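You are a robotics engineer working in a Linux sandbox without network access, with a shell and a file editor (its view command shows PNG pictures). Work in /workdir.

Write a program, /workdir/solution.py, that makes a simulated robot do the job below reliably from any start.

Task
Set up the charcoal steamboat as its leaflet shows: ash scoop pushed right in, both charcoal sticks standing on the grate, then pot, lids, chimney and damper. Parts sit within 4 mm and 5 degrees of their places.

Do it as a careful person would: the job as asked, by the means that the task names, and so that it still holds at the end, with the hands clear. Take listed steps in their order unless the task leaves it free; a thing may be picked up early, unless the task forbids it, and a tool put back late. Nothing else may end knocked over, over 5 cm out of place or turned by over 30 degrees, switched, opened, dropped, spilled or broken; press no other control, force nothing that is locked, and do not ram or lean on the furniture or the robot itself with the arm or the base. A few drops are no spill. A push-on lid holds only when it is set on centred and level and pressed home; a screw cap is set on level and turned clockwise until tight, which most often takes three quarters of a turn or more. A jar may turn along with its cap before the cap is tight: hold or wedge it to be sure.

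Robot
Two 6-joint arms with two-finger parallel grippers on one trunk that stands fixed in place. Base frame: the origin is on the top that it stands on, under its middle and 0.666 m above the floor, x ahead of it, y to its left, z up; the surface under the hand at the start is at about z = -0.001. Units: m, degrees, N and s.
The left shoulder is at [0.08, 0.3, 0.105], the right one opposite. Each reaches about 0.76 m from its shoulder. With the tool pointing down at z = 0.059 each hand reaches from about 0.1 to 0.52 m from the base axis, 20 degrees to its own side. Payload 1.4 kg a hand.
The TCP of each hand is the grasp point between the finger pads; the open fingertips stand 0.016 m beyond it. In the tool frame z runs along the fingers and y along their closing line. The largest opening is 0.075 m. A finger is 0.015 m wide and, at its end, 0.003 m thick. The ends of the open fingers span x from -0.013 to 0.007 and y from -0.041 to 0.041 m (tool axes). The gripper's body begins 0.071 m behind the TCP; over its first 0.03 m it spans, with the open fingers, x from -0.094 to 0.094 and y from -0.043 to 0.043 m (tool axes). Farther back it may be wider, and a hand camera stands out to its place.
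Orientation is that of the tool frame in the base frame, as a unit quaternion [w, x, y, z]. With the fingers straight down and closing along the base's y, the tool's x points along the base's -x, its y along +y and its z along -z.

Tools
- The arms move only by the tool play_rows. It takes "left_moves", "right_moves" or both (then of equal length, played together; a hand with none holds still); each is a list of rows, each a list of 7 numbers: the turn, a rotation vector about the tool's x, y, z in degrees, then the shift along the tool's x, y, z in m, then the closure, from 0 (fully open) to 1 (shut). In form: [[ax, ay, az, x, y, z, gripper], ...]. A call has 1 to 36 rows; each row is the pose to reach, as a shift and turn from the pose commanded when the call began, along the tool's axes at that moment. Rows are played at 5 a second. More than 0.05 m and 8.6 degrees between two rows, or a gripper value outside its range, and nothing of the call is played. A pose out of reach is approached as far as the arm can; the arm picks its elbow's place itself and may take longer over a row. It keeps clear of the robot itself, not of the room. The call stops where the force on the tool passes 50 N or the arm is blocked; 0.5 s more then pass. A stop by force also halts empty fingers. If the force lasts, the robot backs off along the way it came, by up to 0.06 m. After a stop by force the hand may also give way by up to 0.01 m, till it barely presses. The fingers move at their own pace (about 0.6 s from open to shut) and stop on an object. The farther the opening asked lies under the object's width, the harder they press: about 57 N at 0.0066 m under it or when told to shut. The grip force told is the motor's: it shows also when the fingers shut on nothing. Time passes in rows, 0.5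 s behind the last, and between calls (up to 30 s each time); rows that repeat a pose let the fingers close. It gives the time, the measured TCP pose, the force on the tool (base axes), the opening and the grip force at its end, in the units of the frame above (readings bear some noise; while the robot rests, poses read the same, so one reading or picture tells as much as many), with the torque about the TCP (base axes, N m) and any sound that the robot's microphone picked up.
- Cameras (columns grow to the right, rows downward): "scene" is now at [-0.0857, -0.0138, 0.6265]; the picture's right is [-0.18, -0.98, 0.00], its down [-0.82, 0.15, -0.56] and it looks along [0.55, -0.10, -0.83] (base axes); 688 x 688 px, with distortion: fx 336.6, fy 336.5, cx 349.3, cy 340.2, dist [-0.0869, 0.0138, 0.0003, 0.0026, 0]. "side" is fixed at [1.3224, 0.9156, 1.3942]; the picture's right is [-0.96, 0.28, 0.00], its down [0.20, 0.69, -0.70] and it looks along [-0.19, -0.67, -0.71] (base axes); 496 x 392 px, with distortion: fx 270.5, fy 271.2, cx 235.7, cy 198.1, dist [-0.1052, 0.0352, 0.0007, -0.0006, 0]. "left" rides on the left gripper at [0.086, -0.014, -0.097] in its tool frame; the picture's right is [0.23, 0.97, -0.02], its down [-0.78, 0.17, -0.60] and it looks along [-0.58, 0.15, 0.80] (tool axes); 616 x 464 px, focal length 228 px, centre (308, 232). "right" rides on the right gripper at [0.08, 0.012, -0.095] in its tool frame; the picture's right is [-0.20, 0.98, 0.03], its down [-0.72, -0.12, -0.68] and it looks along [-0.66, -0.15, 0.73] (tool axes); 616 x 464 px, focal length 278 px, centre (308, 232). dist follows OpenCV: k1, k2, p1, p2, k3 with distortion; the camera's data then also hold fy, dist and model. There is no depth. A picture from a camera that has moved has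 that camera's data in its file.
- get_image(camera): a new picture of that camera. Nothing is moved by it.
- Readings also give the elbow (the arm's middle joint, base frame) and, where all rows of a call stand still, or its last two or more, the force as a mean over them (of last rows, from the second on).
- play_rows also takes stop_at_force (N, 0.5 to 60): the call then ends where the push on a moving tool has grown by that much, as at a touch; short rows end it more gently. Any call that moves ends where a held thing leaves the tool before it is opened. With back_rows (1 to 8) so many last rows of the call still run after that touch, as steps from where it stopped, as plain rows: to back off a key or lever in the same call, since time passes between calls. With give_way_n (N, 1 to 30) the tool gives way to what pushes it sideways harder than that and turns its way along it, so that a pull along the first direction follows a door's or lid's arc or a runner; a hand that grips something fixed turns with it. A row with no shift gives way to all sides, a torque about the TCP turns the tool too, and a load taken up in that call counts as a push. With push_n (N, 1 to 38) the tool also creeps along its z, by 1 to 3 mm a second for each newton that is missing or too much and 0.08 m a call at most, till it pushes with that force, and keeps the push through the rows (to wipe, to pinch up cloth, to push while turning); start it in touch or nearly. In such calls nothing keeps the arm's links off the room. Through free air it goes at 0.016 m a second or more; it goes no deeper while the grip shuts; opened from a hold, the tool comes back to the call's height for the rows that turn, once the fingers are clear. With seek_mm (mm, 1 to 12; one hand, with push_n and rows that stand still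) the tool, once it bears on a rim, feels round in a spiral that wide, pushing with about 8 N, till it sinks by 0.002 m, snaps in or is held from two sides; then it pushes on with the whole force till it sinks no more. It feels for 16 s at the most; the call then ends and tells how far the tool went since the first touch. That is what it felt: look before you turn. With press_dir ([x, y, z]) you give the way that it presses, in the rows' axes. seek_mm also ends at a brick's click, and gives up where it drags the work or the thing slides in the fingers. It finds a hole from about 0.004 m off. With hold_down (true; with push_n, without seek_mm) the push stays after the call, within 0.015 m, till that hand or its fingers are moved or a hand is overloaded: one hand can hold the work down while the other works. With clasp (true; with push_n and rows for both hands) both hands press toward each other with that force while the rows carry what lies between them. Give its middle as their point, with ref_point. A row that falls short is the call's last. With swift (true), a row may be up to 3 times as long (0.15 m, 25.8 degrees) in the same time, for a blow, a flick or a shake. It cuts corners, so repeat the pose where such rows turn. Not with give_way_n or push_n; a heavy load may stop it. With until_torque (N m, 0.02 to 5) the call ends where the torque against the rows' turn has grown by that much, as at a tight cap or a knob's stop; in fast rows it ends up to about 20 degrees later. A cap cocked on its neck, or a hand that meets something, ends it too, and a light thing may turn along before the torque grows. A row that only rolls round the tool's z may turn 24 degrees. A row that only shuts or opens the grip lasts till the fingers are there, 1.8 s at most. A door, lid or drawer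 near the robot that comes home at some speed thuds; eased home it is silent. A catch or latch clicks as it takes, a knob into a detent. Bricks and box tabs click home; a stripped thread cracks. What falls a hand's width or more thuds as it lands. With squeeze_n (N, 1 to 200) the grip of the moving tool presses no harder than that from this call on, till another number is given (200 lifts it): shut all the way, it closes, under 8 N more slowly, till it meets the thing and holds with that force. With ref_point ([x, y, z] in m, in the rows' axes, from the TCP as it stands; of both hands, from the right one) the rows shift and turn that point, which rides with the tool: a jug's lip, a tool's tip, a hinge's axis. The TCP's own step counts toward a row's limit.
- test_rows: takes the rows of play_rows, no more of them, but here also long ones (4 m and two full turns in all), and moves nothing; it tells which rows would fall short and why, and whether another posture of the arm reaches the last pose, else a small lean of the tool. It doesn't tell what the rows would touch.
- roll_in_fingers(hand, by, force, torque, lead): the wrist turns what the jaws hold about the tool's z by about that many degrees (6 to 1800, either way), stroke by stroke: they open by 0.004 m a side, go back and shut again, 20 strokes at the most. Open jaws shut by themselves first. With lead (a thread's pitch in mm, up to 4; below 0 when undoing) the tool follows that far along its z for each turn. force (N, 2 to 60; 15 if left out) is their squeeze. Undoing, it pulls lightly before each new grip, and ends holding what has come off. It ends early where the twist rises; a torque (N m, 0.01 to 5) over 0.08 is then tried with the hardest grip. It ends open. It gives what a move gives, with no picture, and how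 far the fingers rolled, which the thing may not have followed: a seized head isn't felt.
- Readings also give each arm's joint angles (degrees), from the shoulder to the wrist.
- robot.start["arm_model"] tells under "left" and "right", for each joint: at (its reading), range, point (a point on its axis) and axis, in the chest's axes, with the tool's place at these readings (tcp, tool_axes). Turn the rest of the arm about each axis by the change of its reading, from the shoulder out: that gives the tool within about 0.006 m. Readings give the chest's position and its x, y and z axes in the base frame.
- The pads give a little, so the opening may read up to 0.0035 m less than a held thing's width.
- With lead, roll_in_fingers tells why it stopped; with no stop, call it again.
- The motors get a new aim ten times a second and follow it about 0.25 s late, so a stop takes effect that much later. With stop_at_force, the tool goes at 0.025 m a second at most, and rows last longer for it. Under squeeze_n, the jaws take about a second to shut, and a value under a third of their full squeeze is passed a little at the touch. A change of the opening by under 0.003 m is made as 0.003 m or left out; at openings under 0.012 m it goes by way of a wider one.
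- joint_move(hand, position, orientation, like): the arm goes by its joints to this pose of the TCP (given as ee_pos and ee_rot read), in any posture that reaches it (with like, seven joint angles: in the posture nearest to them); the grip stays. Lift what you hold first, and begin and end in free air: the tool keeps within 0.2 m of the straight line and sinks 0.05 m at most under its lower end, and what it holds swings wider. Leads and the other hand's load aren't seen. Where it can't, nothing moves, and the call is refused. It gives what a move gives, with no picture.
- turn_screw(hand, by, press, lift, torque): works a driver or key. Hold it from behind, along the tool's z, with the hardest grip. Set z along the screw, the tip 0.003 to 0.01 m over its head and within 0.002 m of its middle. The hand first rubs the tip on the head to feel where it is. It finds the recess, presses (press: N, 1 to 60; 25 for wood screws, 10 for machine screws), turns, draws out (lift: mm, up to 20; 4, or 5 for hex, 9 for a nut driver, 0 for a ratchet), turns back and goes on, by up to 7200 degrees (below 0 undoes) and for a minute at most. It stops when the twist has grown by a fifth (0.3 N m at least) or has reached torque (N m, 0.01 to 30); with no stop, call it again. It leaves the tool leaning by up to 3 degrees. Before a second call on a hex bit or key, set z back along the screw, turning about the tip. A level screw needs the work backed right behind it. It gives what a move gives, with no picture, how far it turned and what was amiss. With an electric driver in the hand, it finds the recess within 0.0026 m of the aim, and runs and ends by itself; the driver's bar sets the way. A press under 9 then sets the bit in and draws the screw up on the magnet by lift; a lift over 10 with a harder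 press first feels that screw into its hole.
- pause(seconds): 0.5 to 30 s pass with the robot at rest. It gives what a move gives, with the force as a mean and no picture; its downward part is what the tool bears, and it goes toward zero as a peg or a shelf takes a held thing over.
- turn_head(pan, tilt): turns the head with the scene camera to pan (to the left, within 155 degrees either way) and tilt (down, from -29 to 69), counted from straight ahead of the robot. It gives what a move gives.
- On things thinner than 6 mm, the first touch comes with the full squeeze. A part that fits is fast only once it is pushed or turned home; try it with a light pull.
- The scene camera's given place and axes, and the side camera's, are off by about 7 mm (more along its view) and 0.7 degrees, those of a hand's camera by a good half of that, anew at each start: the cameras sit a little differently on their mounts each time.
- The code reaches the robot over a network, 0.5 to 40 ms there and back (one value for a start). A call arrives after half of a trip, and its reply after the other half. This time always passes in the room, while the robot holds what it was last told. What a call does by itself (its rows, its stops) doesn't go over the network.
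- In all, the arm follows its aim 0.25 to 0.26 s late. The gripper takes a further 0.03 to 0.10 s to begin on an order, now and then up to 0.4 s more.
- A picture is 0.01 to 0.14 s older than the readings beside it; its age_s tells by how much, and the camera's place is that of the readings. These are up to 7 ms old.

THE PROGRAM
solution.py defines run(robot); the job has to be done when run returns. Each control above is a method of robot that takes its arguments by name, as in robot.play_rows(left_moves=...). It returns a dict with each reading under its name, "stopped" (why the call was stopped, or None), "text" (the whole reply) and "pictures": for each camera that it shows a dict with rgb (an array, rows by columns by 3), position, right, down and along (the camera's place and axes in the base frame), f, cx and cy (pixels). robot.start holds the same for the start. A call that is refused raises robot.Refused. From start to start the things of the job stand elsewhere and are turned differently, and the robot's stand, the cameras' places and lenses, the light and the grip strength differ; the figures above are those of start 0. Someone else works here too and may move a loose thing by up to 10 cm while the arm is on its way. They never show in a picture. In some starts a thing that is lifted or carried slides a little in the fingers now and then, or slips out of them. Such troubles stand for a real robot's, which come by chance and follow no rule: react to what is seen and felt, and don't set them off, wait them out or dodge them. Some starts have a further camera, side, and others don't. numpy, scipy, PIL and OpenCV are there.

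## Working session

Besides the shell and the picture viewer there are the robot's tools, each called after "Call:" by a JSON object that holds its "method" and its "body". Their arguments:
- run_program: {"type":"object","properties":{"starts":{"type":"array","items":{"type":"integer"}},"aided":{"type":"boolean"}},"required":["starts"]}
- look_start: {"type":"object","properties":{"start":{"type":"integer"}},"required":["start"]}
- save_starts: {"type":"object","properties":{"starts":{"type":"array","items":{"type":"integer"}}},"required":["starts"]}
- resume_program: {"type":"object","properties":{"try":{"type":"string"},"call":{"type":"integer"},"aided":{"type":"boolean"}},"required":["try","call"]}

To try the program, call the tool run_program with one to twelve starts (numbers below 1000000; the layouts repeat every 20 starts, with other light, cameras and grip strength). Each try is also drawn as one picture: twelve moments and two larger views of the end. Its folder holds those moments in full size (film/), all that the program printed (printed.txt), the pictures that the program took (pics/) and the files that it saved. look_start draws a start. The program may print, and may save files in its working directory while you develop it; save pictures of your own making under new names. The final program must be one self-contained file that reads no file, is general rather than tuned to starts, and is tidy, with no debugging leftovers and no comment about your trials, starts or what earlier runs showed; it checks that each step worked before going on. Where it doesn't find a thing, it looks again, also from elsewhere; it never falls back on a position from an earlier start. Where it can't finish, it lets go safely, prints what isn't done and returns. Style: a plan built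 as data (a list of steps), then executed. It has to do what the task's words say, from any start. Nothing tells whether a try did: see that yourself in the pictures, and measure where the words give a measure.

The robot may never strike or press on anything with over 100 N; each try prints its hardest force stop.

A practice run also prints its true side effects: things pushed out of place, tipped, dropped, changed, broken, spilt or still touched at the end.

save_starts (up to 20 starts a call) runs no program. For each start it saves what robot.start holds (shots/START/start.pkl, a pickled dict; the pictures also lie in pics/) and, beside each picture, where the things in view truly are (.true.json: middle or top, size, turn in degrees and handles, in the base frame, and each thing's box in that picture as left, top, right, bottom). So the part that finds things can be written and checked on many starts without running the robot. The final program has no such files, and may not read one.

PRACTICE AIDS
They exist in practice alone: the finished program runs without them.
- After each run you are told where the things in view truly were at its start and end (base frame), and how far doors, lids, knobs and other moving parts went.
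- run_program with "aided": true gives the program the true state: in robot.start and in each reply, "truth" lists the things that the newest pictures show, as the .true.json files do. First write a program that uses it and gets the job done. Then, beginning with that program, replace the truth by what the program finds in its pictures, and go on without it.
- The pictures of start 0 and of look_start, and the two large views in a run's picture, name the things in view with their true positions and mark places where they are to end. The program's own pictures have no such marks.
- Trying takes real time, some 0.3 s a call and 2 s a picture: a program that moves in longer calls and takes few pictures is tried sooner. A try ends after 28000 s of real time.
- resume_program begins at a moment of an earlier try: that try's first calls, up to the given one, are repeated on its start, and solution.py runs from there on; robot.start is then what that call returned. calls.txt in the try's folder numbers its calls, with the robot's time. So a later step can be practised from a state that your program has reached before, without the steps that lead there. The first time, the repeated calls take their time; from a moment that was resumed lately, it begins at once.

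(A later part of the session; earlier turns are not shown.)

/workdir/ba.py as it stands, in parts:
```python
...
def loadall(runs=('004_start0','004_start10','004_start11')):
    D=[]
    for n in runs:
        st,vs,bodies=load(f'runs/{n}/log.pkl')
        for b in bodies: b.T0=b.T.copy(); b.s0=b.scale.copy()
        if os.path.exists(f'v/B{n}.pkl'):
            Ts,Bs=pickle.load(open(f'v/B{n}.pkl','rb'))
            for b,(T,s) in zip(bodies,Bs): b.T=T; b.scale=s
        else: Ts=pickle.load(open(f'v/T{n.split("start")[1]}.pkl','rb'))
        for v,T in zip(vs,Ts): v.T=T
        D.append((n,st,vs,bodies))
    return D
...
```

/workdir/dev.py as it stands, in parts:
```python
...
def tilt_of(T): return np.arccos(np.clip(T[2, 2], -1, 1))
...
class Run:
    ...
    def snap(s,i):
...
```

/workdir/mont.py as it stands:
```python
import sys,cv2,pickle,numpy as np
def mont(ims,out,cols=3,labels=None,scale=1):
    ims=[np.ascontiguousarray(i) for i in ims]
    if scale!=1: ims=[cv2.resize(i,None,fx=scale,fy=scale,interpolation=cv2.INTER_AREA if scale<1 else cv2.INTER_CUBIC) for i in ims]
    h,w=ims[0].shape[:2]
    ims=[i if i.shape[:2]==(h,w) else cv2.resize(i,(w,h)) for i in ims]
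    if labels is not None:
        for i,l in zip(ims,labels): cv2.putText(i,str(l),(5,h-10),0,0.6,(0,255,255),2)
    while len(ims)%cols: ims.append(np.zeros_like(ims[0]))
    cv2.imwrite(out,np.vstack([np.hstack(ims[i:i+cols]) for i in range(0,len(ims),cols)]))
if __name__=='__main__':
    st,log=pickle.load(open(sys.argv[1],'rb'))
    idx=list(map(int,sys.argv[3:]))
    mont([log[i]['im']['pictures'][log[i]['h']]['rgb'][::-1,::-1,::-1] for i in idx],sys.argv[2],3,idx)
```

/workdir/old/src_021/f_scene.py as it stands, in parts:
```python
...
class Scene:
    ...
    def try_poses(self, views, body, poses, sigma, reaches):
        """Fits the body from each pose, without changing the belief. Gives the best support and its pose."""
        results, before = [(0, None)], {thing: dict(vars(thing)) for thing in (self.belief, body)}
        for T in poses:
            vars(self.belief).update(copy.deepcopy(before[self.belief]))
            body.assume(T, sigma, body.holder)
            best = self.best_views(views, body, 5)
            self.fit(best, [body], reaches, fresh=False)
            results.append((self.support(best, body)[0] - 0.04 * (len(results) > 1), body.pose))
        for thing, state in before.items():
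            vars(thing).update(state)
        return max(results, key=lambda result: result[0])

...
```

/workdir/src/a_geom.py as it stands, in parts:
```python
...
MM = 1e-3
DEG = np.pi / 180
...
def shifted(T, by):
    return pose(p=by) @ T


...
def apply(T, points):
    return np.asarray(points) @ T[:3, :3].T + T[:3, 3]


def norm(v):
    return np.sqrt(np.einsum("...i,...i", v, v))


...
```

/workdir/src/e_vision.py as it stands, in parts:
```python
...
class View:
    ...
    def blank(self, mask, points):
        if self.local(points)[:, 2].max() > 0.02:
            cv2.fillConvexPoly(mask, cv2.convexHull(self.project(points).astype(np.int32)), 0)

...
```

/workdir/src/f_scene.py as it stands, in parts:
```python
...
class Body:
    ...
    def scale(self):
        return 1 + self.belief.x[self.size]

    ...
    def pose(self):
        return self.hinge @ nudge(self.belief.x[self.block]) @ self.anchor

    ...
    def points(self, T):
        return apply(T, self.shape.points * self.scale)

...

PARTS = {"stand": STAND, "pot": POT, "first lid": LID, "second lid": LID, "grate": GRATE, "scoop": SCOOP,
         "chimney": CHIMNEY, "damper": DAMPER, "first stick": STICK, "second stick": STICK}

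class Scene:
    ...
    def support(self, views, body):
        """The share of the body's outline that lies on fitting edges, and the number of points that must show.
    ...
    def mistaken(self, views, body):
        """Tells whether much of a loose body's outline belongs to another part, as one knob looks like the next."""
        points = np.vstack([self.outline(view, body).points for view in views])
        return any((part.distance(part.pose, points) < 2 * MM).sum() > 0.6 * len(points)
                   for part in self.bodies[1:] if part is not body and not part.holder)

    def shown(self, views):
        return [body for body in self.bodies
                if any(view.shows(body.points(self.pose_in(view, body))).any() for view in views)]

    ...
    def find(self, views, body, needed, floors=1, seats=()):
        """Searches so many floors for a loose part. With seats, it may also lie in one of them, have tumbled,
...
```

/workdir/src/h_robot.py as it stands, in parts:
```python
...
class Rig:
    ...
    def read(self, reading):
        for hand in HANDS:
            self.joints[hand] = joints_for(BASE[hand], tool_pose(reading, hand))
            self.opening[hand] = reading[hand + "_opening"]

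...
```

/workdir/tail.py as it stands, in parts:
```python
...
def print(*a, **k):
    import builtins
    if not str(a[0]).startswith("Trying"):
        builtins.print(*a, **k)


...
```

```bash
cd /workdir && cat src/b_solids.py src/c_parts.py
```

```text
# ---------------------------------------------------------------- solids

ANY, GREEN, BRASS, COPPER, WOOD, BLACK, STEEL = range(7)


class Lathe:
    """Solid of revolution. The profile lists (r, z, material of the next stretch) in mm,
    anticlockwise. With `cut`, only the side y < -cut is kept."""

    def __init__(self, profile, at=(0, 0), cut=None):
        profile = np.array(profile, float)
        self.a = profile[:, :2] * MM
        self.b = np.roll(self.a, -1, 0)
        self.material = profile[:, 2].astype(int)
        self.normal = unit((self.b - self.a)[:, ::-1] * [1, -1])
        self.offset = (self.normal * self.a).sum(1)
        self.at = np.r_[at, 0] * MM
        self.cut = None if cut is None else cut * MM

    def cast(self, eye, rays):
        """Distance along each ray to the surface, and the material met."""
        o = eye - self.at
        (nr, nz), run = self.normal.T, self.b - self.a
        dx, dy, dz = rays.T[:, :, None]
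        u, v = self.offset - nz * o[2], -nz * dz
        qa = nr ** 2 * (dx * dx + dy * dy) - v * v
        qb = nr ** 2 * (o[0] * dx + o[1] * dy) - u * v
        disc = qb * qb - qa * (nr ** 2 * (o[0] ** 2 + o[1] ** 2) - u * u)
        root = np.sqrt(np.maximum(disc, 0)) * (nr != 0)
        t = (np.array([root, -root]) - qb) / np.where(np.abs(qa) < 1e-14, 1e-14, qa)
        y = o[1] + t * dy
        r, z = np.hypot(o[0] + t * dx, y) - self.a[:, 0], o[2] + t * dz - self.a[:, 1]
        along = (r * run[:, 0] + z * run[:, 1]) / (run ** 2).sum(1)
        hit = (t > 0) & (along >= 0) & (along <= 1) & (np.abs(r * nr + z * nz) < 1e-6)
        if self.cut is not None:
            hit &= y < -self.cut
        t = np.where(hit, t, np.inf).min(0)
        return t.min(1), self.material[t.argmin(1)]

    def distance(self, points):
        p = points - self.at
        rz, run = np.c_[norm(p[:, :2]), p[:, 2]][:, None] - self.a, self.b - self.a
        along = np.clip((rz * run).sum(2) / (run ** 2).sum(1), 0, 1)
        gap = norm(rz - along[..., None] * run).min(1)
        return gap if self.cut is None else np.hypot(gap, np.maximum(p[:, 1] + self.cut, 0))

    def edges(self, eye, step):
        """Rows of point, tangent, outward direction and material along the outlines
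        and the changes of material that an eye may see."""
        o = eye - self.at
        before = np.roll(np.arange(len(self.a)), 1)
        counts = np.where(self.a[:, 0] > 0, np.maximum(2 * np.pi * self.a[:, 0] / step, 12), 0).astype(int)
        i = np.repeat(np.arange(len(counts)), counts)
        angle = np.concatenate([np.linspace(0, 2 * np.pi, n, endpoint=False) for n in counts])
        out = np.c_[np.cos(angle), np.sin(angle), 0 * angle]
        local = np.c_[out @ o, np.full(len(i), o[2])]
        n0, n1 = self.normal[before[i]], self.normal[i]
        m0, m1 = self.material[before[i]], self.material[i]
        front0, front1 = ((n * (local - self.a[i])).sum(1) > 0 for n in (n0, n1))
        outline = (front0 != front1) & (n0[:, 0] * n1[:, 1] > n0[:, 1] * n1[:, 0])
        side = np.where(outline[:, None], n0 + n1, self.b[i] - self.a[i])
        rows = [np.c_[out * self.a[i, :1] + Z * self.a[i, 1:], np.cross(Z, out),
                      out * side[:, :1] + Z * side[:, 1:], np.where(front0, m0, m1)
                      ][outline | (front0 & front1 & (m0 != m1))]]
        for a, b, (nr, nz), offset, material in zip(self.a, self.b, self.normal, self.offset, self.material):
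            count = int(np.hypot(*(b - a)) / step + 0.5)
            reach, needed = nr * np.hypot(o[0], o[1]), offset - nz * o[2]
            if count and a[0] + b[0] > 0 and abs(needed) < abs(reach):
                rz = a + (b - a) * (np.arange(count)[:, None] + 0.5) / count
                for angle in heading(o) + np.arccos(needed / reach) * np.array([1, -1]):
                    frame = np.array([[np.cos(angle), np.sin(angle), 0], Z])
                    rest = np.r_[(b - a) @ frame, np.array([nr, nz]) @ frame, material]
                    rows.append(np.c_[rz @ frame, np.tile(rest, (count, 1))])
        rows = np.vstack(rows)
        if self.cut is not None:
            radii = np.arange(self.a[:, 0].min() + step / 2, self.a[:, 0].max() - step / 4, step)
            levels = [self.a[:, 1].max(), self.a[:, 1].min()][:1 + (o[1] > -self.cut)]
            cut = corners(np.r_[radii, -radii], [-self.cut], levels)
            rest = np.tile(np.r_[X, Y, self.material[0]], (len(cut), 1))
            rows = np.vstack([rows[rows[:, 1] < -self.cut], np.c_[cut, rest]])
        rows[:, :3] += self.at
        return rows


class Hull:
    """Convex solid round the given points (mm)."""

    def __init__(self, points, material):
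        self.points, self.material = np.array(points, float) * MM, material
        hull = ConvexHull(self.points)
        self.planes = np.unique(hull.equations.round(7), axis=0)
        ends, sides = [], []
        for face, others in enumerate(hull.neighbors):
            for k, other in enumerate(others):
                if face < other and hull.equations[face, :3] @ hull.equations[other, :3] < 0.99999:
                    ends.append(self.points[np.delete(hull.simplices[face], k)])
                    sides.append(hull.equations[[face, other]])
        self.ends, self.sides = np.array(ends), np.array(sides)

    def cast(self, eye, rays):
        slope = rays @ self.planes[:, :3].T
        t = -(self.planes @ np.r_[eye, 1]) / np.where(slope == 0, 1e-12, slope)
        enter, leave = np.where(slope < 0, t, 0).max(1), np.where(slope < 0, np.inf, t).min(1)
        return np.where((enter < leave) & (enter > 0), enter, np.inf), np.full(len(rays), self.material)

    def distance(self, points):
        return (points @ self.planes[:, :3].T + self.planes[:, 3]).max(1)

    def edges(self, eye, step):
        front, normals = self.sides @ np.r_[eye, 1] > 0, self.sides[..., :3]
        crease = front.all(1) & ((normals[:, 0] * normals[:, 1]).sum(1) < 0.1)
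        shown = crease | (front[:, 0] != front[:, 1])
        return along_lines(self.ends[shown], normals[shown].sum(1), self.material, step)


class Marks:
    """Straight creases (pairs of points, mm) that show on a surface but hide nothing."""

    def __init__(self, lines):
        self.ends = np.array(lines, float) * MM

    def cast(self, eye, rays):
        return np.full(len(rays), np.inf), np.full(len(rays), ANY)

    def distance(self, points):
        return np.full(len(points), np.inf)

    def edges(self, eye, step):
        return along_lines(self.ends, np.zeros((len(self.ends), 3)), ANY, step)


def along_lines(ends, outward, material, step):
    run = ends[:, 1] - ends[:, 0]
    counts = (norm(run) / step + 0.5).astype(int)
    i = np.repeat(np.arange(len(counts)), counts)
    part = (np.arange(len(i)) - (np.cumsum(counts) - counts)[i] + 0.5) / counts[i]
    return np.c_[ends[i, 0] + run[i] * part[:, None], run[i], outward[i], np.full(len(i), material)]


def rod(a, b, radius, material):
    axis = unit(np.subtract(b, a, dtype=float))
    across = unit(np.cross(axis, Z if abs(axis[2]) < 0.9 else X))
    ring = circle(radius, 0, 8) @ np.array([across, np.cross(axis, across), axis])
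    return Hull(np.vstack([ring + a, ring + b]), material)


def chamfered_box(half_width, ys, zs, chamfer, material):
    xs, inset = np.array([-half_width, half_width]), np.array([chamfer, -chamfer])
    return Hull(np.vstack([corners(xs, ys + inset, zs), corners(xs + inset, ys, zs)]), material)


# ---------------------------------------------------------------- the parts' shapes (mm, before scaling)

# Bearings count within one period of the part, as it lies when turned by `lie` (a rotation vector in degrees).
Hold = collections.namedtuple("Hold", "centre width bearings cost lie", defaults=((0, 15), 0, 0 * X))
# A part can lie turned about the axis by the first angle. Let go at one of the others, it settles at the last.
Rest = collections.namedtuple("Rest", "axis angles period", defaults=[360])


class Shape:
    """A kind of part: its solids, after how many degrees about z it looks the same (0: round),
    a spot in it and the colour by which it is found, where it can be held, how it can lie other than upright,
    whether it is the same upside down, and the height and radius of a floor in it."""

    def __init__(self, solids, period, spot, colour, holds=(), rests=(), reversible=False, floor=None):
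        self.solids, self.period, self.spot, self.colour = solids, period * DEG, np.array(spot) * MM, colour
        self.rests = [([pose(turn(rest.axis * angle * DEG)) for angle in rest.angles], rest.period * DEG)
                      for rest in (Rest(X, [0], period), *rests)]
        self.holds, self.reversible, self.floor = holds, reversible, floor
        self.points = np.unique(np.vstack([solid.edges(eye, 8 * MM)[:, :3] for solid in solids
                                           for eye in (Z, -Z, X, -X)]).round(5), axis=0)
        self.low, self.high = self.points.min(0), self.points.max(0)
        self.middle = (self.low + self.high) / 2
        self.radius = norm(self.points - self.middle).max() + 4 * MM
        self.sparse = self.points[np.unique((self.points * 8 / self.radius).round(), axis=0, return_index=True)[1]]

    def cast(self, eye, rays):
        depth, material = np.full(len(rays), np.inf), np.full(len(rays), ANY)
        near = np.flatnonzero(norm(np.cross(unit(rays), eye - self.middle)) < self.radius)
        for solid in self.solids if len(near) else ():
            t, met = solid.cast(eye, rays[near])
            first = t < depth[near]
            depth[near[first]], material[near[first]] = t[first], met[first]
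        return depth, material

    def distance(self, points):
        gap = norm(np.maximum(np.maximum(self.low - points, points - self.high), 0))
        near = gap < 0.08
        if near.any():
            gap[near] = np.min([solid.distance(points[near]) for solid in self.solids], axis=0)
        return gap


def knob(z, at=(0, 0)):
    outline = (0, 0), (5.5, 0), (5.5, 4), (10.4, 8.7), (10.4, 20.3), (8, 23), (0, 23)
    return Lathe([(r, z + up, WOOD) for r, up in outline], at)


def of(material, *outline):
    return [(r, z, material) for r, z in outline]


BOARD = Shape([Hull(corners((-355, 355), (-160, 160), (-11.3, 0)), GREEN)], 180, (0, 0, 0), GREEN)
STAND = Shape(
    [Lathe(of(BRASS, (0, 0), (82, 0), (84.7, 2), (84.7, 9.1), (82, 11.8), (50.1, 11.8), (50.1, 72.2), (48.2, 74.3),
              (45.3, 74.3), (45.3, 44.7), (34.8, 44.7), (34.8, 38), (45, 38), (45, 11.8), (0, 11.8))),
     Marks([[(x, -45.2, 12), (x, -45.2, 34)] for x in (-21.8, 21.8)]),
     Hull(corners((-23, 23), (22.2, 24.9), (11, 23.3)), BRASS)]
    + [Hull(corners((21.5 * s, 23.3 * s), (-38, 22.2), (11, 19.5)), BRASS) for s in (1, -1)],
    360, (0, 0, 30), BRASS, floor=(11.8, 85))
SCOOP = Shape(
    [chamfered_box(18.8, (-12.1, 60.4), (0.4, 17.7), 2, STEEL),
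     chamfered_box(8.4, (-60.6, -40.4), (1.4, 26), 1.5, WOOD),
     Hull(corners((-3.8, 3.8), (-40.4, -12.1), (7.7, 9.2)), STEEL)],
    360, (0, -50.5, 16), WOOD,
    [Hold((0, -50.5, 15), 16.8, (90, 270)), Hold((0, -50.5, 20.5), 20.2, (0, 180), 0.3),
     Hold((0, -50.5, 11), 16.8, (90, 270), 1, -175 * X)]
    + [Hold((0, -50.5, 13.7), 24.6, (90, 270), 1, 90 * axis) for axis in (Y, -Y)],
    [Rest(-X, (175, 70, 60, 48, 0))] + [Rest(axis, (90, 50, 38, 22, 0)) for axis in (Y, -Y)])
GRATE = Shape(
    [Lathe(of(BLACK, (0, 0), (42.6, 0), (42.6, 5.5), (5.7, 5.5), (5.7, 46.3), (0, 46.3))),
     Marks([[(-x, s * y, 5.5), (x, s * y, 5.5)]
            for s in (1, -1) for x, y in ((30, 15.1), (30, 19.7), (22, 27.7), (22, 32.3))])],
    180, (0, 0, 5), BLACK, [Hold((0, 0, 29), 11.4, range(0, 180, 15)), Hold((0, -31, 2.7), 5.5, (0, 180), 1, -90 * X)],
    [Rest(-X, (132, 58, 48, 38, 0))], floor=(5.5, 42))
STICK = Shape([Hull(np.vstack([circle(14.3, z, 6) for z in (0, 42.8)]), BLACK)], 60, (0, 0, 21.4), BLACK,
              [Hold((0, 0, 28), 24.8, [30]), Hold((0, 0, 31), 28.6, [0], 0.8), Hold((0, 0, 36), 28.6, [0], 2.2),
               Hold((0, 0, 21.4), 42.8, [90], 0.5, 90 * Y)],
              [Rest(Y, (90, 16, 0), 180)], reversible=True)
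POT = Shape(
    [Lathe(of(COPPER, (0, 8.3), (52, 8.3), (52, 0), (56, 0), (56, 8.3))
           + of(BRASS, (80.2, 8.3), (94.5, 57), (102.4, 60.2), (103.1, 71), (100.5, 71))
           + of(COPPER, (100.4, 67.2), (100.4, 61.7), (91.2, 61.7), (77, 13), (46.8, 13), (46.8, 34.4), (36.6, 58),
                (42.5, 59), (43, 61.9), (34.8, 61.9))
           + of(BRASS, (22.6, 88), (27.8, 89.5), (27.8, 91.5))
           + of(COPPER, (22.9, 91.5), (22.9, 110), (19.7, 110.4), (19.5, 70), (0, 70)))]
    + [rod((s * 120.2, y, 50.5), end, 3.2, BRASS) for s in (1, -1)
       for y, end in ((19.5, (s * 120.2, -19.5, 50.5)), (19.5, (s * 92, 20.7, 47.5)), (-19.5, (s * 92, -20.7, 47.5)))],
    180, (0, 0, 60), COPPER, [Hold((0, 0, 104), 45.8, range(0, 180, 15))], floor=(13, 85))
LID = Shape([Lathe(of(COPPER, (37.4, 0), (97.3, 0), (97.3, 3.3), (37.4, 3.3)), cut=1.5), knob(3.3, (0, -63.7))],
            360, (0, -63.7, 3), COPPER,
            [Hold((0, -63.7, 18), 20.8, range(0, 360, 15)), Hold((0, -86, 1.6), 3.3, (0, 180), 1, -90 * X),
             Hold((0, -67.3, 1.6), 59.9, (0, 180), 3, -180 * X)],
            [Rest(-X, (154, 62, 50, 38, 0))], floor=(3.3, 97))
CHIMNEY = Shape([Lathe(of(BRASS, (24, 0), (26.7, 0), (26.7, 24.9), (21.4, 57.3), (21.4, 70), (22.1, 71.5),
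                          (22.1, 73.5), (18.8, 73.5), (18.5, 57), (24, 24)))],
                0, (0, 0, 35), BRASS,
                [Hold((0, 0, 64), 43.5), Hold((0, 0, 64), 43.5, (0, 180), 1, 95 * Y),
                 Hold((0, 0, 10), 53.4, [0], 1, 180 * Y)],
                [Rest(Y, (95, 20, 10, 0)), Rest(Y, (180, 135, 115, 95), 0)])
DAMPER = Shape([Lathe(of(COPPER, (0, 0), (16, 0), (16, 9.7), (23.9, 9.7), (23.9, 11.9), (0, 11.9))), knob(12.2)],
               0, (0, 0, 26), WOOD,
               [Hold((0, 0, 26.7), 20.8), Hold((0, 0, 27.5), 20.8, (0, 180), 2, 123 * Y),
                Hold((0, 0, 10.8), 47.8, (0, 180), 3, 123 * Y)],
               [Rest(Y, (123, 62, 52, 42, 0))])
```

```bash
cd /workdir && cat src/i_job.py
```

```text
# ---------------------------------------------------------------- the job

Step = collections.namedtuple("Step", "what shape on seat yaw way aim inward", defaults=[0])


def from_above(*heights):
    return [(0, 0, height) for height in (*heights, -1.5)]


# A seat is in mm and degrees, from the part that takes it and along the stand's axes.
# A way lists offsets from the seat; between its first and its last, the part is lined up to within `aim` mm.
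# A part with play is drawn `inward` by that share of its way to the stand's axis, so that offsets don't add up.
PLAN = [
    Step("the ash scoop pushed into the stand", SCOOP, "stand", (0, -38.8, 11.8), 0,
         [(0, -80, 75), (0, -78, 3), (0, -65, 2), (0, -54, 1.5), (0, -35, 1.5), (0, -12, 1.5), (0, 4.5, 0)],
         (1.4, 1.1, 2.5, 2, 2)),
    Step("the grate in the stand", GRATE, "stand", (0, 0, 45.3), 0, from_above(55, 34), 1.7),
    Step("one charcoal stick on the grate", STICK, "grate", (21, 0, 5.5), 0,
         [(5, 0, 61), (4, 0, 27), *from_above(5)], 2, 0.5),
    Step("the other charcoal stick on the grate", STICK, "grate", (-21, 0, 5.5), 0,
         [(-5, 0, 61), (-4, 0, 27), *from_above(5)], 2, 0.5),
    Step("the pot on the stand", POT, "stand", (0, 0, 66), 0, from_above(48, 14, 3), 1.1),
    Step("one half lid on the pot", LID, "pot", (0.4, 0, 61.9), 90, from_above(47, 13, 5), 1.3, 0.4),
    Step("the other half lid on the pot", LID, "pot", (-0.4, 0, 61.9), -90, from_above(47, 13, 5), 1.3, 0.4),
    Step("the chimney on the pot", CHIMNEY, "pot", (0, 0, 91.5), 0, from_above(40, 22), 0.9),
    Step("the damper in the chimney", DAMPER, "chimney", (0, 0, 64.3), 0, from_above(32, 13, 3), 1.2, 0.5),
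]
# For each try at leading a held part in: how much it is wiggled, and the share of the allowance that it may use.
LEAD_INS = (0, 0.8), (1.5 * MM, 0.9), (1.5 * MM, 1), (2.5 * MM, 1)
ATTEMPTS = 14
SQUEEZE = 35
THIN = 6.5 * MM
TOLERANCE = 4 * MM, 5 * DEG


def sidestep(catches, forward):
    """A small level offset across the way that keeps off those at which a part has caught."""
    offsets = corners(*[np.arange(-3, 3.1, 0.25) * MM] * 2, [0])
    across = np.diag([1, 1, 0]) @ (np.eye(3) - np.outer(forward, forward)) @ np.diag([1, 1, 0])
    odds = np.exp(-0.5 * (norm(offsets) / (1.5 * MM)) ** 2)
    for catch in catches:
        odds *= ramp(norm((offsets - catch) @ across), -0.5 * MM, 2.5 * MM)
    return offsets[odds.argmax()]


class Job:
    """Carries out the plan's steps and checks each of them with the cameras."""

    def __init__(self, robot):
        self.rig = Rig(robot)
        self.scene, self.planner = self.rig.scene, self.rig.planner
        self.stand = self.scene.parts["stand"]
        self.unloaded_lead, self.allowance = None, 1

    # ------------------------------------------------------------ judging

    def where(self, body):
        return self.rig.tool(body.holder) @ body.pose if body.holder else body.pose

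    def frame(self, step):
        origin = self.scene.parts[step.on].pose[:3, 3]
        return flat_pose(origin + step.inward * (self.stand.pose[:3, 3] - origin) * [1, 1, 0], yaw_of(self.stand.pose))

    def seat(self, step):
        return self.frame(step) @ flat_pose(np.array(step.seat) * MM * self.stand.scale, step.yaw * DEG)

    def way(self, step):
        return np.array(step.way) * MM * self.stand.scale @ self.frame(step)[:3, :3].T

    def off(self, body, goal, forward=0 * Z):
        """How far a part is from a goal: the shift of its middle or of its forward end, and the angle."""
        T, shape = self.where(body), body.shape
        point = (shape.middle + (shape.high - shape.middle) * (forward @ T[:3, :3])) * body.scale
        goal = max(body.alike(goal), key=lambda alike: np.trace(alike[:3, :3].T @ T[:3, :3]))
        turned = twist_between(T, goal)[3:]
        return apply(T, point) - apply(goal, point), norm(turned if shape.period else turned[:2])

    def misfit(self, body, goal):
        """How far a part is from a goal, as a share of the tolerance."""
        shift, angle = self.off(body, goal)
        return np.divide((norm(shift * [1, 1, 0.7]), angle), TOLERANCE).max()

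    def seated(self, step):
        """The part that sits in the step's seat, if any."""
        return next((body for body in self.scene.bodies
                     if body.base and body.shape is step.shape and self.misfit(body, self.seat(step)) < 1), None)

    def spare(self, shape):
        taken = [self.seated(step) for step in PLAN]
        return [body for body in self.scene.bodies if body.shape is shape and body not in taken]

    # ------------------------------------------------------------ seeing

    def look_round(self, points, distance, elevation, earlier=()):
        """Views of each point from the empty hands, each from another side."""
        views, hands = list(earlier), [hand for hand in HANDS if not self.scene.held(hand)]
        for point, hand in itertools.product(points, hands):
            with contextlib.suppress(Trouble):
                self.rig.face(hand, point, distance, elevation, [view.camera[:3, 3] for view in views[-4:]])
                views += self.rig.look(hand)
        return views

    def inspect(self, body):
        """Tells whether fresh views show a part about where it is believed to be."""
        body.doubt(spread(1.5, 1.5, 2) if body is not self.stand else spread(1.5, 0, 0.5, 0))
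        views = self.look_round([body.middle], 0.22, 45 * DEG)
        return bool(views) and self.scene.confirm(views, body, spread(4, 4, 4) if body is not self.stand else PUSHED)

    def search(self, body):
        """Looks for a part, first round where it was last, then all over the board. Tells whether it was found."""
        board, last, views = self.scene.board, body.middle * [1, 1, 0.3], []
        all_over = apply(board.pose, corners((-0.75, 0, 0.75), (-1, 0.5), [0]) * BOARD.high * board.scale)
        seats = [self.seat(step) for step in PLAN if step.shape is body.shape and self.seated(step) in (None, body)]
        for points, needed in (([last], 0.72), ([last] * 2, 0.6), (all_over, 0.5)):
            views = self.look_round(points, 0.28, 60 * DEG, views)
            snapshot(self.scene, views, 2, body)  # DEV
            if views and self.scene.find(views, body, needed, None, seats):
                self.scene.fit(self.scene.best_views(views, body, 5), [body], (3, 2), fresh=False)
                self.scene.belief.keep()
                body.doubt(spread(1, 0.1, 1, 0.3))
                note("found", body.name, body.middle / MM, yaw_of(body.pose) / DEG, tilt_of(body.pose) / DEG)  # DEV
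                return True
        return False

    def take_stock(self):
        """Searches for the parts that are lost, and looks again at those that may have been moved."""
        for body in sorted(self.scene.parts.values(), key=lambda body: body.known):
            if not body.known or (body.suspect and not body.holder and not self.inspect(body)):
                body.known = self.search(body) or bool(body.base) or body is self.stand
            body.suspect = False

    def lose(self, body, why):
        body.assume(self.where(body), spread(4, 4, 4))
        body.known = False
        for near in self.scene.bodies:
            if near.shape is STICK and norm((near.middle - body.middle)[:2]) < body.shape.radius + 0.05:
                near.suspect = True
        raise Trouble(f"the {body.name} {why}")

    def watch_loose(self, hand, body):
        """Looks whether a part is still where it was."""
        body.doubt(spread(1.5, 0.1, 2, 0.2))
        before = body.middle
        if not self.scene.confirm(self.rig.look(hand), body, NUDGED) or norm(body.middle - before) > 0.02:
            self.lose(body, "isn't where it was")

    def seen_in_hand(self, views, body):
        for swings in ((-20, -10, 0, 10, 20), (-50, -40, -30, 30, 40, 50)):
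            slid = [nudge(np.array([x * MM, 0, z * MM, 0, swing * DEG, 0])) @ body.pose
                    for x, z in ((0, 0), (0, 8), (7, 3), (-7, 3)) for swing in swings]
            if self.scene.confirm(views, body, SLIDE, slid):
                return True
        return False

    def watch_held(self, move, *hands):
        """Feels whether a part is still in the fingers, and looks how it sits there and where the stand is."""
        if self.rig.slipped[move.hand] or self.rig.opening[move.hand] < 0.7 * (move.width - THIN):
            self.lose(move.body, "has left the fingers")
        views = self.rig.look(*hands)
        if not self.seen_in_hand(views, move.body) and move.width < THIN:
            self.lose(move.body, "isn't to be seen in the fingers")
        self.scene.confirm(views, self.stand, PUSHED)

    # ------------------------------------------------------------ handling

    def close_on(self, move):
        """Lowers the open fingers round a part and shuts them."""
        rig, body, hand = self.rig, move.body, move.hand
        rig.glide(hand, backed_off(body.pose @ move.grip, 0.03))
        for _ in range(3):
            arrived = rig.glide(hand, body.pose @ move.grip)
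            self.watch_loose(hand, body)
            if not arrived:
                self.planner.bar(hand, rig.joints[hand])
                raise Trouble(f"the fingers don't get down to the {body.name}")
            if norm(twist_between(rig.tool(hand), body.pose @ move.grip)[:3]) < 1.6 * MM:
                break
        rig.set_fingers(hand, 0, squeeze_n=200 if body.shape is POT else SQUEEZE)
        note("opening", rig.opening[hand] / MM, "for", move.width / MM)  # DEV
        if abs(rig.opening[hand] + MM - move.width) > 6 * MM:
            self.lose(body, "isn't between the fingers")
        body.assume(inverse(rig.tool(hand)) @ body.pose, spread(1.2, 2.5, 2.5), hand)

    def fetch(self, move):
        """Sends the other hand to watch the goal, and picks the part up."""
        rig, body, hand, arm = self.rig, move.body, move.hand, self.scene.arms[move.hand]
        stations = arm.joints(np.array([backed_off(body.pose @ move.grip), shifted(move.goal @ move.grip, move.way[0]),
                                        move.goal @ move.grip]))
        swept = self.planner.sweep(hand, resample(stations, 15 * DEG), move.width,
                                   [moved_beads(inverse(move.grip), body.spheres)])
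        rig.face(other(hand), move.goal[:3, 3], 0.2, 35 * DEG, [(move.goal @ move.grip @ arm.mount)[:3, 3]], swept)
        if not rig.travel_first(hand, stations[0]):
            rig.look(hand)
            raise Trouble(f"the {hand} arm was stopped on its way")
        self.watch_loose(hand, body)
        rig.set_fingers(hand, move.width + FINGER_ROOM)
        try:
            self.close_on(move)
        except Trouble:
            rig.set_fingers(hand, max(move.width + FINGER_ROOM, rig.opening[hand] + 3 * MM))
            rig.glide(hand, backed_off(rig.tool(hand)))
            raise
        self.unloaded_lead = rig.lead[hand]
        rig.glide(hand, shifted(rig.tool(hand), HOVER), guard=None)
        rig.allow_for_sag(hand)
        self.watch_held(move, hand)
        if norm(twist_between(move.grip, inverse(body.pose)) / SLIDE * [1, 0, 1, 0, 1, 0]) > 2.5:
            if np.isinf(self.planner.costs_as_held(body, move.width, [move.goal], move.way)[0]):
                raise Trouble(f"the {body.name} has slid too far in the fingers")

    def line_up(self, move, goal, aim, sway, hemmed_in):
        """Steers a held part to a pose by sight; `goal` gives that pose as it is believed to be.
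        Tells whether the part got there without catching on anything."""
        body, forward = move.body, move.forward
        for _ in range(6):
            arrived = self.rig.glide(move.hand, goal() @ inverse(body.pose), sway=sway * hemmed_in)
            self.watch_held(move, *HANDS)
            shift, angle = self.off(body, goal(), forward)
            note("line up", shift / MM, angle / DEG)  # DEV
            lag = -shift @ forward
            caught = hemmed_in and (lag > 3.3 * MM or norm(shift) > 8 * MM or angle > 8 * DEG)
            if caught or not arrived or self.stand.suspect or norm(shift) > 0.025:
                return False
            if norm(shift + 0.55 * lag * forward) < aim and angle < 1.5 * DEG:
                break
        return True

    def lead_in(self, move, goal, aims, allowance, sway, catches):
        """Follows the way from its first offset to its last. Tells whether the part has gone home;
        if it hasn't, its offset is added to the catches and it is drawn back as it came."""
        rig, body, hand, trail = self.rig, move.body, move.hand, []
        way = move.way + sidestep(catches, move.forward)
        for offset, aim in zip(way[1:-1], np.broadcast_to(aims, len(way) - 2) * MM):
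            trail.append(rig.tool(hand))
            if not self.line_up(move, functools.partial(goal, offset), aim, sway, len(trail) > 1):
                break
        else:
            trail.append(rig.tool(hand))
            rig.glide(hand, goal(way[-1]) @ inverse(body.pose), sway=sway)
            self.watch_held(move, *HANDS)
            note("sits?", body.name, self.off(body, goal())[0] / MM, self.off(body, goal())[1] / DEG)  # DEV
            if self.misfit(body, goal()) < allowance:
                return True
        catches.append(self.off(body, goal(), move.forward)[0])
        note("RETREAT", catches[-1] / MM, sidestep(catches, move.forward) / MM)  # DEV
        for T in reversed(trail):
            rig.glide(hand, T)
        return False

    def deliver(self, move, frame=pose, aims=3, allowance=1.3):
        """Brings the held part along its way to the goal, which stays fixed to the frame, and lets go of it."""
        rig, body, hand = self.rig, move.body, move.hand

        def goal(offset=0 * Z):
            return shifted(frame() @ move.goal, offset)

        start, catches = goal(move.way[0]), []
        arrived = rig.travel_first(hand, self.scene.arms[hand].joints(start @ inverse(body.pose)))
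        for sway, share in LEAD_INS:
            self.watch_held(move, *HANDS)
            if not arrived:
                raise Trouble(f"the {hand} arm was stopped on its way")
            if self.stand.suspect or norm(twist_between(start, goal(move.way[0]))[:3]) > 0.025:
                raise Trouble("the stand isn't where it was")
            rig.allow_for_sag(hand)
            if norm(self.off(body, goal(move.way[0]))[0][:2]) > 3 * MM:
                rig.glide(hand, goal(move.way[0]) @ inverse(body.pose))
            if self.lead_in(move, goal, aims, share * allowance, sway, catches):
                return self.let_go(hand, move.way[0][2])
        self.planner.bar(hand, self.scene.arms[hand].joints(goal() @ inverse(body.pose)))
        raise Trouble(f"the {body.name} doesn't go home")

    def let_go(self, hand, rise):
        """Lets the ground take the part's weight, opens, rises, and looks whether it and its twin have stayed."""
        rig, body = self.rig, self.scene.held(hand)
        sag, rig.lead[hand] = rig.lead[hand] - self.unloaded_lead, self.unloaded_lead
        if norm(sag) > DEG:
            rig.glide(hand, rig.tool(hand))
        body.assume(self.where(body), spread(1.2, 1.5, 2))
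        rig.set_fingers(hand, rig.opening[hand] + FINGER_ROOM)
        rig.glide(hand, backed_off(rig.tool(hand), rise))
        views = rig.look(*HANDS)
        for twin in self.scene.bodies:
            if twin.base and twin.shape is body.shape:
                twin.suspect = not self.scene.confirm(views, twin, spread(3, 0.5, 4, 0.5))
        if not self.scene.confirm(views, body, spread(3, 4, 4)):
            self.lose(body, "didn't stay where it was put")

    def set_down(self, body):
        """Puts a held part on the nearest free place that the hand can reach, at rest if it can."""
        hand, width = body.holder, self.rig.opening[body.holder]
        self.rig.glide(hand, shifted(self.rig.tool(hand), HOVER))
        now = self.where(body)
        for rest in (body.nearest_rest(now)[0], now):
            places = sorted(self.planner.free_places(body, rest),
                            key=lambda place: norm(twist_between(place, now) * [5, 5, 5, 1, 1, 1]))[:150]
            costs = self.planner.costs_as_held(body, width, places, LOWERING)
            if np.isfinite(costs).any():
                return self.deliver(Move(0, body, hand, None, width, places[costs.argmin()], LOWERING))
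        raise Trouble(f"there is no room for the {body.name}")

    def withdraw(self):
        """Gets both hands empty and out of the way."""
        for body in filter(None, map(self.scene.held, HANDS)):
            self.set_down(body)
        for hand in sorted(HANDS, key=lambda hand: -self.rig.tool(hand)[2, 3]) * 2:
            with contextlib.suppress(Trouble):
                self.rig.park(hand)

    # ------------------------------------------------------------ steps

    def accept(self, step):
        """Takes a part as seated if it is seen so. One that seems just off is first looked at from other sides."""
        for body in self.spare(step.shape):
            if self.allowance < self.misfit(body, self.seat(step)) < 1.6:
                self.inspect(body)
            seat = self.seat(step)
            if self.misfit(body, seat) < 3: note("SITS?", body.name, self.off(body, seat)[0] / MM, self.off(body, seat)[1] / DEG)  # DEV
            if self.misfit(body, seat) < self.allowance:
                T = max(body.alike(body.pose), key=lambda alike: alike[2, 2])
                body.assume(flat_pose((*T[:2, 3], seat[2, 3]), yaw_of(T)), spread(0.7, 0.1, 0.7, 0.4), base=self.stand)
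                return True
        return False

    def make_way(self, steps):
        """A move that gets the part of a later step out of where the earlier ones would hem it in, if there is one."""
        foreseen = {}
        for step in steps:
            body = next((body for body in self.spare(step.shape) if body not in foreseen), None)
            if body and (move := self.planner.out_of_the_way(body, self.seat(step), self.way(step), foreseen)):
                return move
            foreseen[body] = self.seat(step)

    def next_move(self, step, *later_steps):
        if step.shape is POT and (move := self.make_way([step, *later_steps])):
            return move
        moves = [self.planner.toward_seat(body, self.seat(step), self.way(step)) for body in self.spare(step.shape)]
        if not moves:
            raise Trouble(f"no part is to be seen for {step.what}")
        return min(moves, key=lambda move: move.cost)

    def advance(self, step, *later_steps):
        """Makes one move toward the step's end. A part that was let go at a slant has to be found again."""
        move, frame = self.next_move(step, *later_steps), functools.partial(self.frame, step)
        body, from_frame = move.body, inverse(frame()) @ move.goal
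        note("MOVE", move.body.name, move.hand, "cost", move.cost, "to", move.goal[:3, 3] / MM, "tilt", np.arctan2(*-(move.goal @ move.grip)[2, [0, 2]]) / DEG, "width", move.width / MM, "slant", tilt_of(body.pose) / DEG, tilt_of(move.goal) / DEG)  # DEV
        if np.isinf(move.cost):
            self.lose(body, "can't be taken where it seems to be")
        self.fetch(move)
        if move.way is LOWERING:
            self.deliver(move)
            body.known = np.allclose(body.nearest_rest(move.goal)[0][2, :3], move.goal[2, :3], atol=0.02)
        else:
            self.deliver(move._replace(goal=from_frame), frame, step.aim, self.allowance)

    def perform(self, plan):
        """Works on the first step that isn't done, until all are. Only late attempts may use up the tolerance."""
        tries, troubled = collections.Counter(), False
        while step := next((step for step in plan if not self.seated(step)), None):
            tries[step.what] += 1
            if tries[step.what] > ATTEMPTS:
                raise Trouble("all attempts failed")
            self.allowance = min(0.65 + 0.05 * tries[step.what], 0.95)
            try:
                self.take_stock()
                if troubled:
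                    self.withdraw()
                troubled = False
                if all(map(self.seated, plan[:plan.index(step)])) and not self.accept(step):
                    self.advance(*plan[plan.index(step):])
            except Trouble as trouble:
                print(f"Trying again, as {trouble}.")
                note("TROUBLE", trouble)  # DEV
                troubled = True

    def finish(self):
        """Withdraws. A part that finds no place is lowered until it is borne, and left there."""
        try:
            self.withdraw()
        except Trouble:
            for body in filter(None, map(self.scene.held, HANDS)):
                with contextlib.suppress(Trouble):
                    height = body.points(self.where(body))[:, 2].min()
                    self.rig.glide(body.holder, shifted(self.rig.tool(body.holder), -height * Z), guard=GUARD / 2)
                    self.let_go(body.holder, HOVER[2])
            with contextlib.suppress(Trouble):
                self.withdraw()


def run(robot):
    job = Job(robot)
    try:
        job.rig.survey()
        job.perform(PLAN)
    except Exception as error:  # whatever ends the job, the hands still have to let go and withdraw
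        print(f"Stopping: {error}.")
        note(traceback.format_exc())  # DEV
    job.finish()
    missing = [step.what for step in PLAN if not job.seated(step)]
    print("Not done: " + "; ".join(missing) + "." if missing else "The steamboat is set up.")
```

```bash
cd /workdir && cp old/src_021/f_scene.py src/f_scene.py && python - <<'E'
p='src/f_scene.py'; s=open(p).read()
s=s.replace('''    def shown(self, views):
''','''    def mistaken(self, body):
        """Tells whether another part's knob or handle is where the body's own would be."""
        handles = {part: apply(part.pose, part.scale * part.shape.holds[0].centre * MM)
                   for part in self.bodies if part.shape.holds and not part.holder}
        return body in handles and sum(norm(handle - handles[body]) < 15 * MM for handle in handles.values()) > 1

    def shown(self, views):
''',1)
s=s.replace('''            results.append((self.support(best, body)[0] - 0.04 * (len(results) > 1), body.pose))
''','''            share = 0 if self.mistaken(body) else self.support(best, body)[0]
            results.append((share - 0.04 * (len(results) > 1), body.pose))
''',1)
open(p,'w').write(s)
E
cat > t34.py <<'E'
from dev import *
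# search for the damper in views taken while the chimney goes on, with the true damper masked out
for a in sys.argv[1:]:
    R=Run(a); idx=[i for i,s in enumerate(R.snaps) if s[0]==1 and len(s[3])==2 and s[2].parts['chimney'].holder and s[2].parts['first lid'].base and s[2].parts['second lid'].base]
    i=next(k for k in range(idx[-1]+1,len(R.snaps)) if R.snaps[k][0]==1)
    sc,views=R.snap(i); d=sc.parts['damper']
    for v in views: v.blank(v.free,d.middle+1.5*(d.points(d.pose)-d.middle))
    seat=shifted(sc.parts['chimney'].pose,64.3*MM*d.scale[2]*Z); t=time.process_time(); out=[]
    for needed in (0.72,0.5):
        ok=sc.find(views,d,needed,None,[seat]); out.append(((d.middle-sc.parts['pot'].pose[:3,3]).round(3)/MM, round(tilt_of(d.pose)/DEG), np.round(sc.support(views,d),2)) if ok else None)
    print(a,out,f'{time.process_time()-t:.0f}s',flush=True)
E
cat dev.py | head -40; python t34.py 64 65 73 75 78 63 74 67 2>&1 | grep -v tried | tail -20
```

```text
import os; os.environ['OMP_NUM_THREADS']=os.environ['OPENBLAS_NUM_THREADS']='1'
import glob,pickle,time,sys
for f in sorted(glob.glob('src/?_*.py')): exec(compile(open(f).read(),f,'exec'))
cv2.setNumThreads(1)
from mont import mont
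np.set_printoptions(precision=2,suppress=True,linewidth=220)
TRUTH=pickle.load(open('v/truth.pkl','rb'))
def readpose(r,h):
    q=list(r[h+'_ee_rot']); return pose(Rotation.from_quat(q[1:]+q[:1]).as_matrix(),r[h+'_ee_pos'])
def campose(p): return pose(Rotation.from_matrix(np.array([p['right'],p['down'],p['along']]).T).as_matrix(),p['position'])
def loadsurvey(s):
    st,log=pickle.load(open(glob.glob(f'runs/00[67]_start{s}/log.pkl')[0],'rb'))
    M={h:inverse(readpose(st,h))@campose(st['pictures'][h]) for h in HANDS}; sc=Scene(M); views=[]
    for h,r,im in log:
        p=im['pictures'][h]; o=other(h)
        S={h:Stance(joints_for(BASE[h],campose(p)@inverse(M[h])),r[h+'_opening'],sc.belief.add(JOINT_PLAY)),o:Stance(joints_for(BASE[o],readpose(r,o)),r[o+'_opening'],sc.arms[o].play)}
        views.append(View(h,p,S,sc.arms[h].gains))
    return sc,views
def draw(sc,v,z=1):
    im=cv2.resize(np.uint8(np.clip(v.image[:,:,::-1],0,255)*np.where(v.free,1,.75)[...,None]),None,fx=z,fy=z,interpolation=cv2.INTER_CUBIC)
    for b in sc.bodies:
        l=sc.outline(v,b)
        if not len(l.points): continue
        g=v.find_edges(*l[1:5],np.full(len(l.points),1.5))[1]
        for u,w in zip((l.pixels+.5)*z-.5,g): cv2.circle(im,tuple(np.round(u*16).astype(int)),14,(255,60,0) if w>.12 else (255,0,255),-1,cv2.LINE_AA,4)
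    return im[::-1,::-1]
def truescale(tr):
    t={x['name'].split()[-1]:x for x in tr}
    return np.sum([t['pot']['size'][0],t['pot']['size'][1],t['stand']['size'][0],t['lid']['size'][0]])/(.25+.2062+.1696+.1945),np.sum([t[n]['size'][2] for n in('pot','stand','chimney','grate')])/(.11+.07415+.07317+.04677)
def compare(sc,tr):
    bs=[b for b in sc.parts.values() if b.known and not b.holder]; A=np.array([b.middle for b in bs])
    ts=[min([x for x in tr if x['name'].endswith(b.name.split()[-1])],key=lambda x:norm(x['centre']-b.middle)) for b in bs]; B=np.array([t['centre'] for t in ts])
    a,b=A[:,0]+1j*A[:,1],B[:,0]+1j*B[:,1]; w=np.ones(len(a))
    for i in range(8):
        ma,mb=np.average(a,weights=w),np.average(b,weights=w); th=np.angle((w*(b-mb)*np.conj(a-ma)).sum()); e=(a-ma)*np.exp(1j*th)+mb-b; w=1/(1+(abs(e)/.002)**2)
    dz=A[:,2]-B[:,2]; dz-=np.median(dz); out={}
    for bd,t,x,z in zip(bs,ts,e,dz):
        out[bd.name]=(abs(x)*1000,z*1000,wrap(yaw_of(bd.pose)+th-t['yaw']*DEG,bd.shape.period)/DEG if bd.shape.period and not t['tilt'] else 0,tilt_of(bd.pose)/DEG-t['tilt'])
    return out
def restore(s):
64 [(array([-10., -67.,  76.]), 122, array([0.81, 9.  ])), (array([-10., -67.,  76.]), 122, array([0.81, 9.  ]))] 12s
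65 [None, None] 11s
73 [None, (array([41., 12., 69.]), 128, array([0.65, 8.  ]))] 12s
75 [None, None] 13s
78 [None, None] 13s
63 [None, (array([ 37., -65.,  79.]), 122, array([ 0.78, 11.  ]))] 12s
74 [None, None] 13s
67 [None, (array([-38.,  36.,  71.]), 125, array([0.73, 6.  ]))] 11s
```

```bash
cd /workdir && cat > t35.py <<'E'
from dev import *
# counts of outline points for true finds in recorded searches
for d in sorted(glob.glob('runs/*/log.pkl')):
    n=d.split('/')[1]
    if int(n[:3])<17: continue
    a=n.split('start')[1]
    try: R=Run(a)
    except Exception as e: print(n,'err',e); continue
    for i,s in enumerate(R.snaps):
        if s[0]==2:
            sc,views=R.snap(i); print(n,i,len(views),s[1],s[4:] if len(s)>4 else '',flush=True)
E
sed -n 40,80p dev.py; ls runs | tail -70 | tr '\n' ' '; cat tail.py | head -50
```

```text
def restore(s):
    sc,views=loadsurvey(s); x,bs,M=pickle.load(open(f'v/S{s}.pkl','rb'))
    for h,a in sc.arms.items():
        a.mount=M[h]; own=[v for v in views if v.hand==h]; a.gains=grey_balance([v.image for v in own])
        for v in own: v.image*=a.gains
    sc.belief.x=x.copy(); sc.belief.mean=x.copy(); sc.belief.cov*=1e-3
    for n,b in [('board',sc.board),*sc.parts.items()]:
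        b.assume(bs[n][1],spread(1,.1,1,.2)); b.known=bs[n][0]
    for v in views: sc.aim(v)
    return sc,views
Body.base=None; Body.suspect=False
def note(*a): pass
def tilt_of(T): return np.arccos(np.clip(T[2, 2], -1, 1))
def snapshot(*a): pass
class Run:
    def __init__(s,name):
        s.dir=sorted(glob.glob(f'runs/*_start{name}') or glob.glob(f'runs/{name}'))[-1]
        class U(pickle.Unpickler):
            def persistent_load(u,k): return globals()[k]
        s.start,s.log,s.snaps=U(open(s.dir+'/log.pkl','rb')).load()
    def picture(s,call):
        (h,p),=s.log[call][2]['pictures'].items(); return dict(p,rgb=cv2.imdecode(p['rgb'],1))
    def snap(s,i):
        import copy
        kind,n,sc,vs,name=s.snaps[i]; sc=pickle.loads(pickle.dumps(sc)); views=[]
        sc.board.shape=BOARD
        for k,b in sc.parts.items(): b.shape=PARTS[k]
        for call,h,st,cam in vs:
            v=View(h,s.picture(call),st,sc.arms[h].gains); v.call=call; sc.aim(v); views.append(v)
            if kind==2: v.camera=cam
        return sc,views
    def truth(s,i): return [t for call,*_ in s.snaps[i][3][-2:] for t in s.log[call][2].get('truth',[])]
def crop(sc,v,name,size=600,margin=1.3,marks=True):
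    b=sc.parts[name]; u=v.project(b.points(sc.pose_in(v,b))); u=np.clip(u,0,[616,464]); c=(u.min(0)+u.max(0))/2; n=int(max(np.ptp(u,axis=0).max()*margin,40)); z=size/n
    im=cv2.warpAffine(np.uint8(np.clip(v.image[:,:,::-1]/255,0,1)**.8*255*np.where(v.free,1,.8)[...,None]),np.array([[z,0,size/2-z*c[0]],[0,z,size/2-z*c[1]]]),(size,size),flags=cv2.INTER_CUBIC)
    for b in sc.bodies if marks else ():
        l=sc.outline(v,b)
        if not len(l.points): continue
        g=v.find_edges(*l[1:5],np.full(len(l.points),1.5))[1]
        for u,w in zip((l.pixels-c)*z+size/2,g): cv2.circle(im,tuple(np.round(u*16).astype(int)),18,(255,60,0) if w>.12 else (0,255,0),-1,cv2.LINE_AA,4)
    return im[::-1,::-1]
015_start34 016_start24 016_start28 016_start29 016_start35 016_start36 016_start37 016_start38 016_start39 017_start20 017_start21 017_start22 017_start25 017_start26 017_start29 018_start40 018_start41 018_start43 018_start47 018_start49 018_start50 018_start52 018_start54 019_start42 019_start44 019_start45 019_start46 019_start48 019_start51 019_start53 019_start55 019_start56 019_start57 019_start58 019_start59 020_start63 020_start64 020_start65 020_start67 020_start73 020_start74 020_start75 020_start78 021_start100 021_start101 021_start102 021_start103 021_start104 021_start105 021_start106 021_start107 021_start108 021_start109 022_start100 023_start101 024_start104 025_start105 026_start106 027_start107 028_start108 029_start110 029_start111 029_start112 029_start113 029_start114 029_start115 029_start116 029_start117 029_start118 029_start119 

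# dev recorder
import copy, pickle, time, traceback
np.set_printoptions(precision=1, suppress=True, linewidth=200)
LOG, SNAPS, PICS, DROPPED = [], [], [0], set()
Shape.__deepcopy__ = lambda self, memo: self


def tilt_of(T):
    return np.arccos(np.clip(T[2, 2], -1, 1))


def note(*a):
    with open("notes.txt", "a") as f:
        print(f"[{len(LOG)} {time.time() - T0:.0f}s]", *[f"{x:.1f}" if isinstance(x, float) else x for x in a], file=f)


def print(*a, **k):
    import builtins
    if not str(a[0]).startswith("Trying"):
        builtins.print(*a, **k)


def snapshot(scene, views, kind, body=None):
    for k, v in enumerate(views):
        if not hasattr(v, "call"):
            v.call = [i for i, l in enumerate(LOG) if l[0] == "get_image"][k - len(views)]
    SNAPS.append((kind, len(LOG), copy.deepcopy(scene), [(v.call, v.hand, dict(v.stances), v.camera) for v in views], body and body.name))
    if kind == 1:
        sup = {b.name: [scene.support([v], b) for v in views[:2]] for b in scene.bodies}
        note("  look", len(SNAPS) - 1, *[v.hand[0] for v in views[:2]], *[n[0] + n.split()[-1][1:4] + ("*" if scene.parts.get(n) and scene.parts[n].holder else "") + ":" + "/".join(f"{s * 10:.0f}" if c > 12 else "-" for s, c in x) for n, x in sup.items() if max(c for s, c in x) > 12])


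class Recorder:
    def __init__(self, robot):
        self.robot, self.start, self.Refused = robot, robot.start, robot.Refused

    def dropping(self, k):
        for h in HANDS:
            rows, b = k.get(h + "_moves"), SNAPS and SNAPS[-1][2].held(h)
            if rows and b and rows[-1][6] == 1 and len(rows) > 14 and "stop_at_force" not in k and b.name not in DROPPED and b.name.split()[-1] in DROPS:
                DROPPED.add(b.name)
                rng = np.random.default_rng([len(LOG), int(abs(self.start["left_ee_pos"][0]) * 1e5)])
                n = rng.integers(5, len(rows) + 1)
                wide = max(0, 1 - ([l for l in LOG if l[0] == "play_rows"][-1][2][h + "_opening"] + 0.012) / 0.075)
                self.robot.play_rows(**{h + "_moves": rows[:n - 3] + [r[:6] + [wide] for r in rows[n - 3:n]]})
                r = self.robot.play_rows(**{h + "_moves": [[0] * 6 + [1]] * 3})
                note("DROP", b.name, n, len(rows), np.array(r[h + "_ee_pos"]) / MM)
                return dict(r, stopped="left the tool", text=r["text"] + " left the tool")
```

```bash
cd /workdir && cat > t35.py <<'E'
from dev import *
# counts of outline points for the finds in recorded searches
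for n in sorted(os.listdir('runs'))[int(sys.argv[1])::2]:
    if not 15<=int(n[:3])<=20 or not os.path.exists(f'runs/{n}/log.pkl'): continue
    try: R=Run(n)
    except Exception as e: print(n,'err',e); continue
    idx=[i for i,s in enumerate(R.snaps) if s[0]==2 and s[4] in('damper','first stick','second stick') and len(s[3])<=2][:2]
    for i in idx:
        try:
            sc,views=R.snap(i); b=sc.parts[R.snaps[i][4]]
            ok=sc.find(views,b,0.6,None,[b.pose])
            print(n,i,len(views),b.name,ok and (np.round(sc.support(views,b),2),b.middle/MM,round(tilt_of(b.pose)/DEG)),flush=True)
        except Exception as e: print(n,'err',repr(e))
E
(timeout 550 python t35.py 0 > v/a0.txt 2>&1 &  timeout 550 python t35.py 1 > v/a1.txt 2>&1; wait; cat v/a0.txt v/a1.txt)
```

```text
017_start20 64 2 first stick (array([ 0.92, 92.  ]), array([140.37,  39.14,   2.47]), 90)
017_start20 71 2 second stick (array([ 0.94, 92.  ]), array([244.96, 188.82,  19.11]), 0)
017_start22 68 2 first stick (array([  0.94, 110.  ]), array([272.4 ,  96.08,  12.74]), 90)
017_start22 81 2 second stick (array([ 0.91, 96.  ]), array([237.47, 236.23,  12.52]), 90)
017_start26 70 2 first stick (array([ 0.83, 69.  ]), array([96.94, 37.53,  2.  ]), 90)
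017_start26 81 2 second stick (array([  0.78, 109.  ]), array([143.57, 101.21,   2.07]), 90)
019_start42 51 2 first stick (array([  0.95, 109.  ]), array([242.  , 128.35,  20.5 ]), 0)
016_start35 83 2 second stick (array([ 0.84, 95.  ]), array([136.65, 369.96,  11.1 ]), 0)
016_start39 155 2 damper (array([  0.82, 121.  ]), array([446.66,   2.86,  15.72]), 0)
017_start25 136 2 first stick (array([  0.94, 114.  ]), array([299.95, 273.45,  24.66]), 0)
017_start25 173 2 second stick (array([ 0.93, 76.  ]), array([157.43, 323.98,   0.34]), 90)
```

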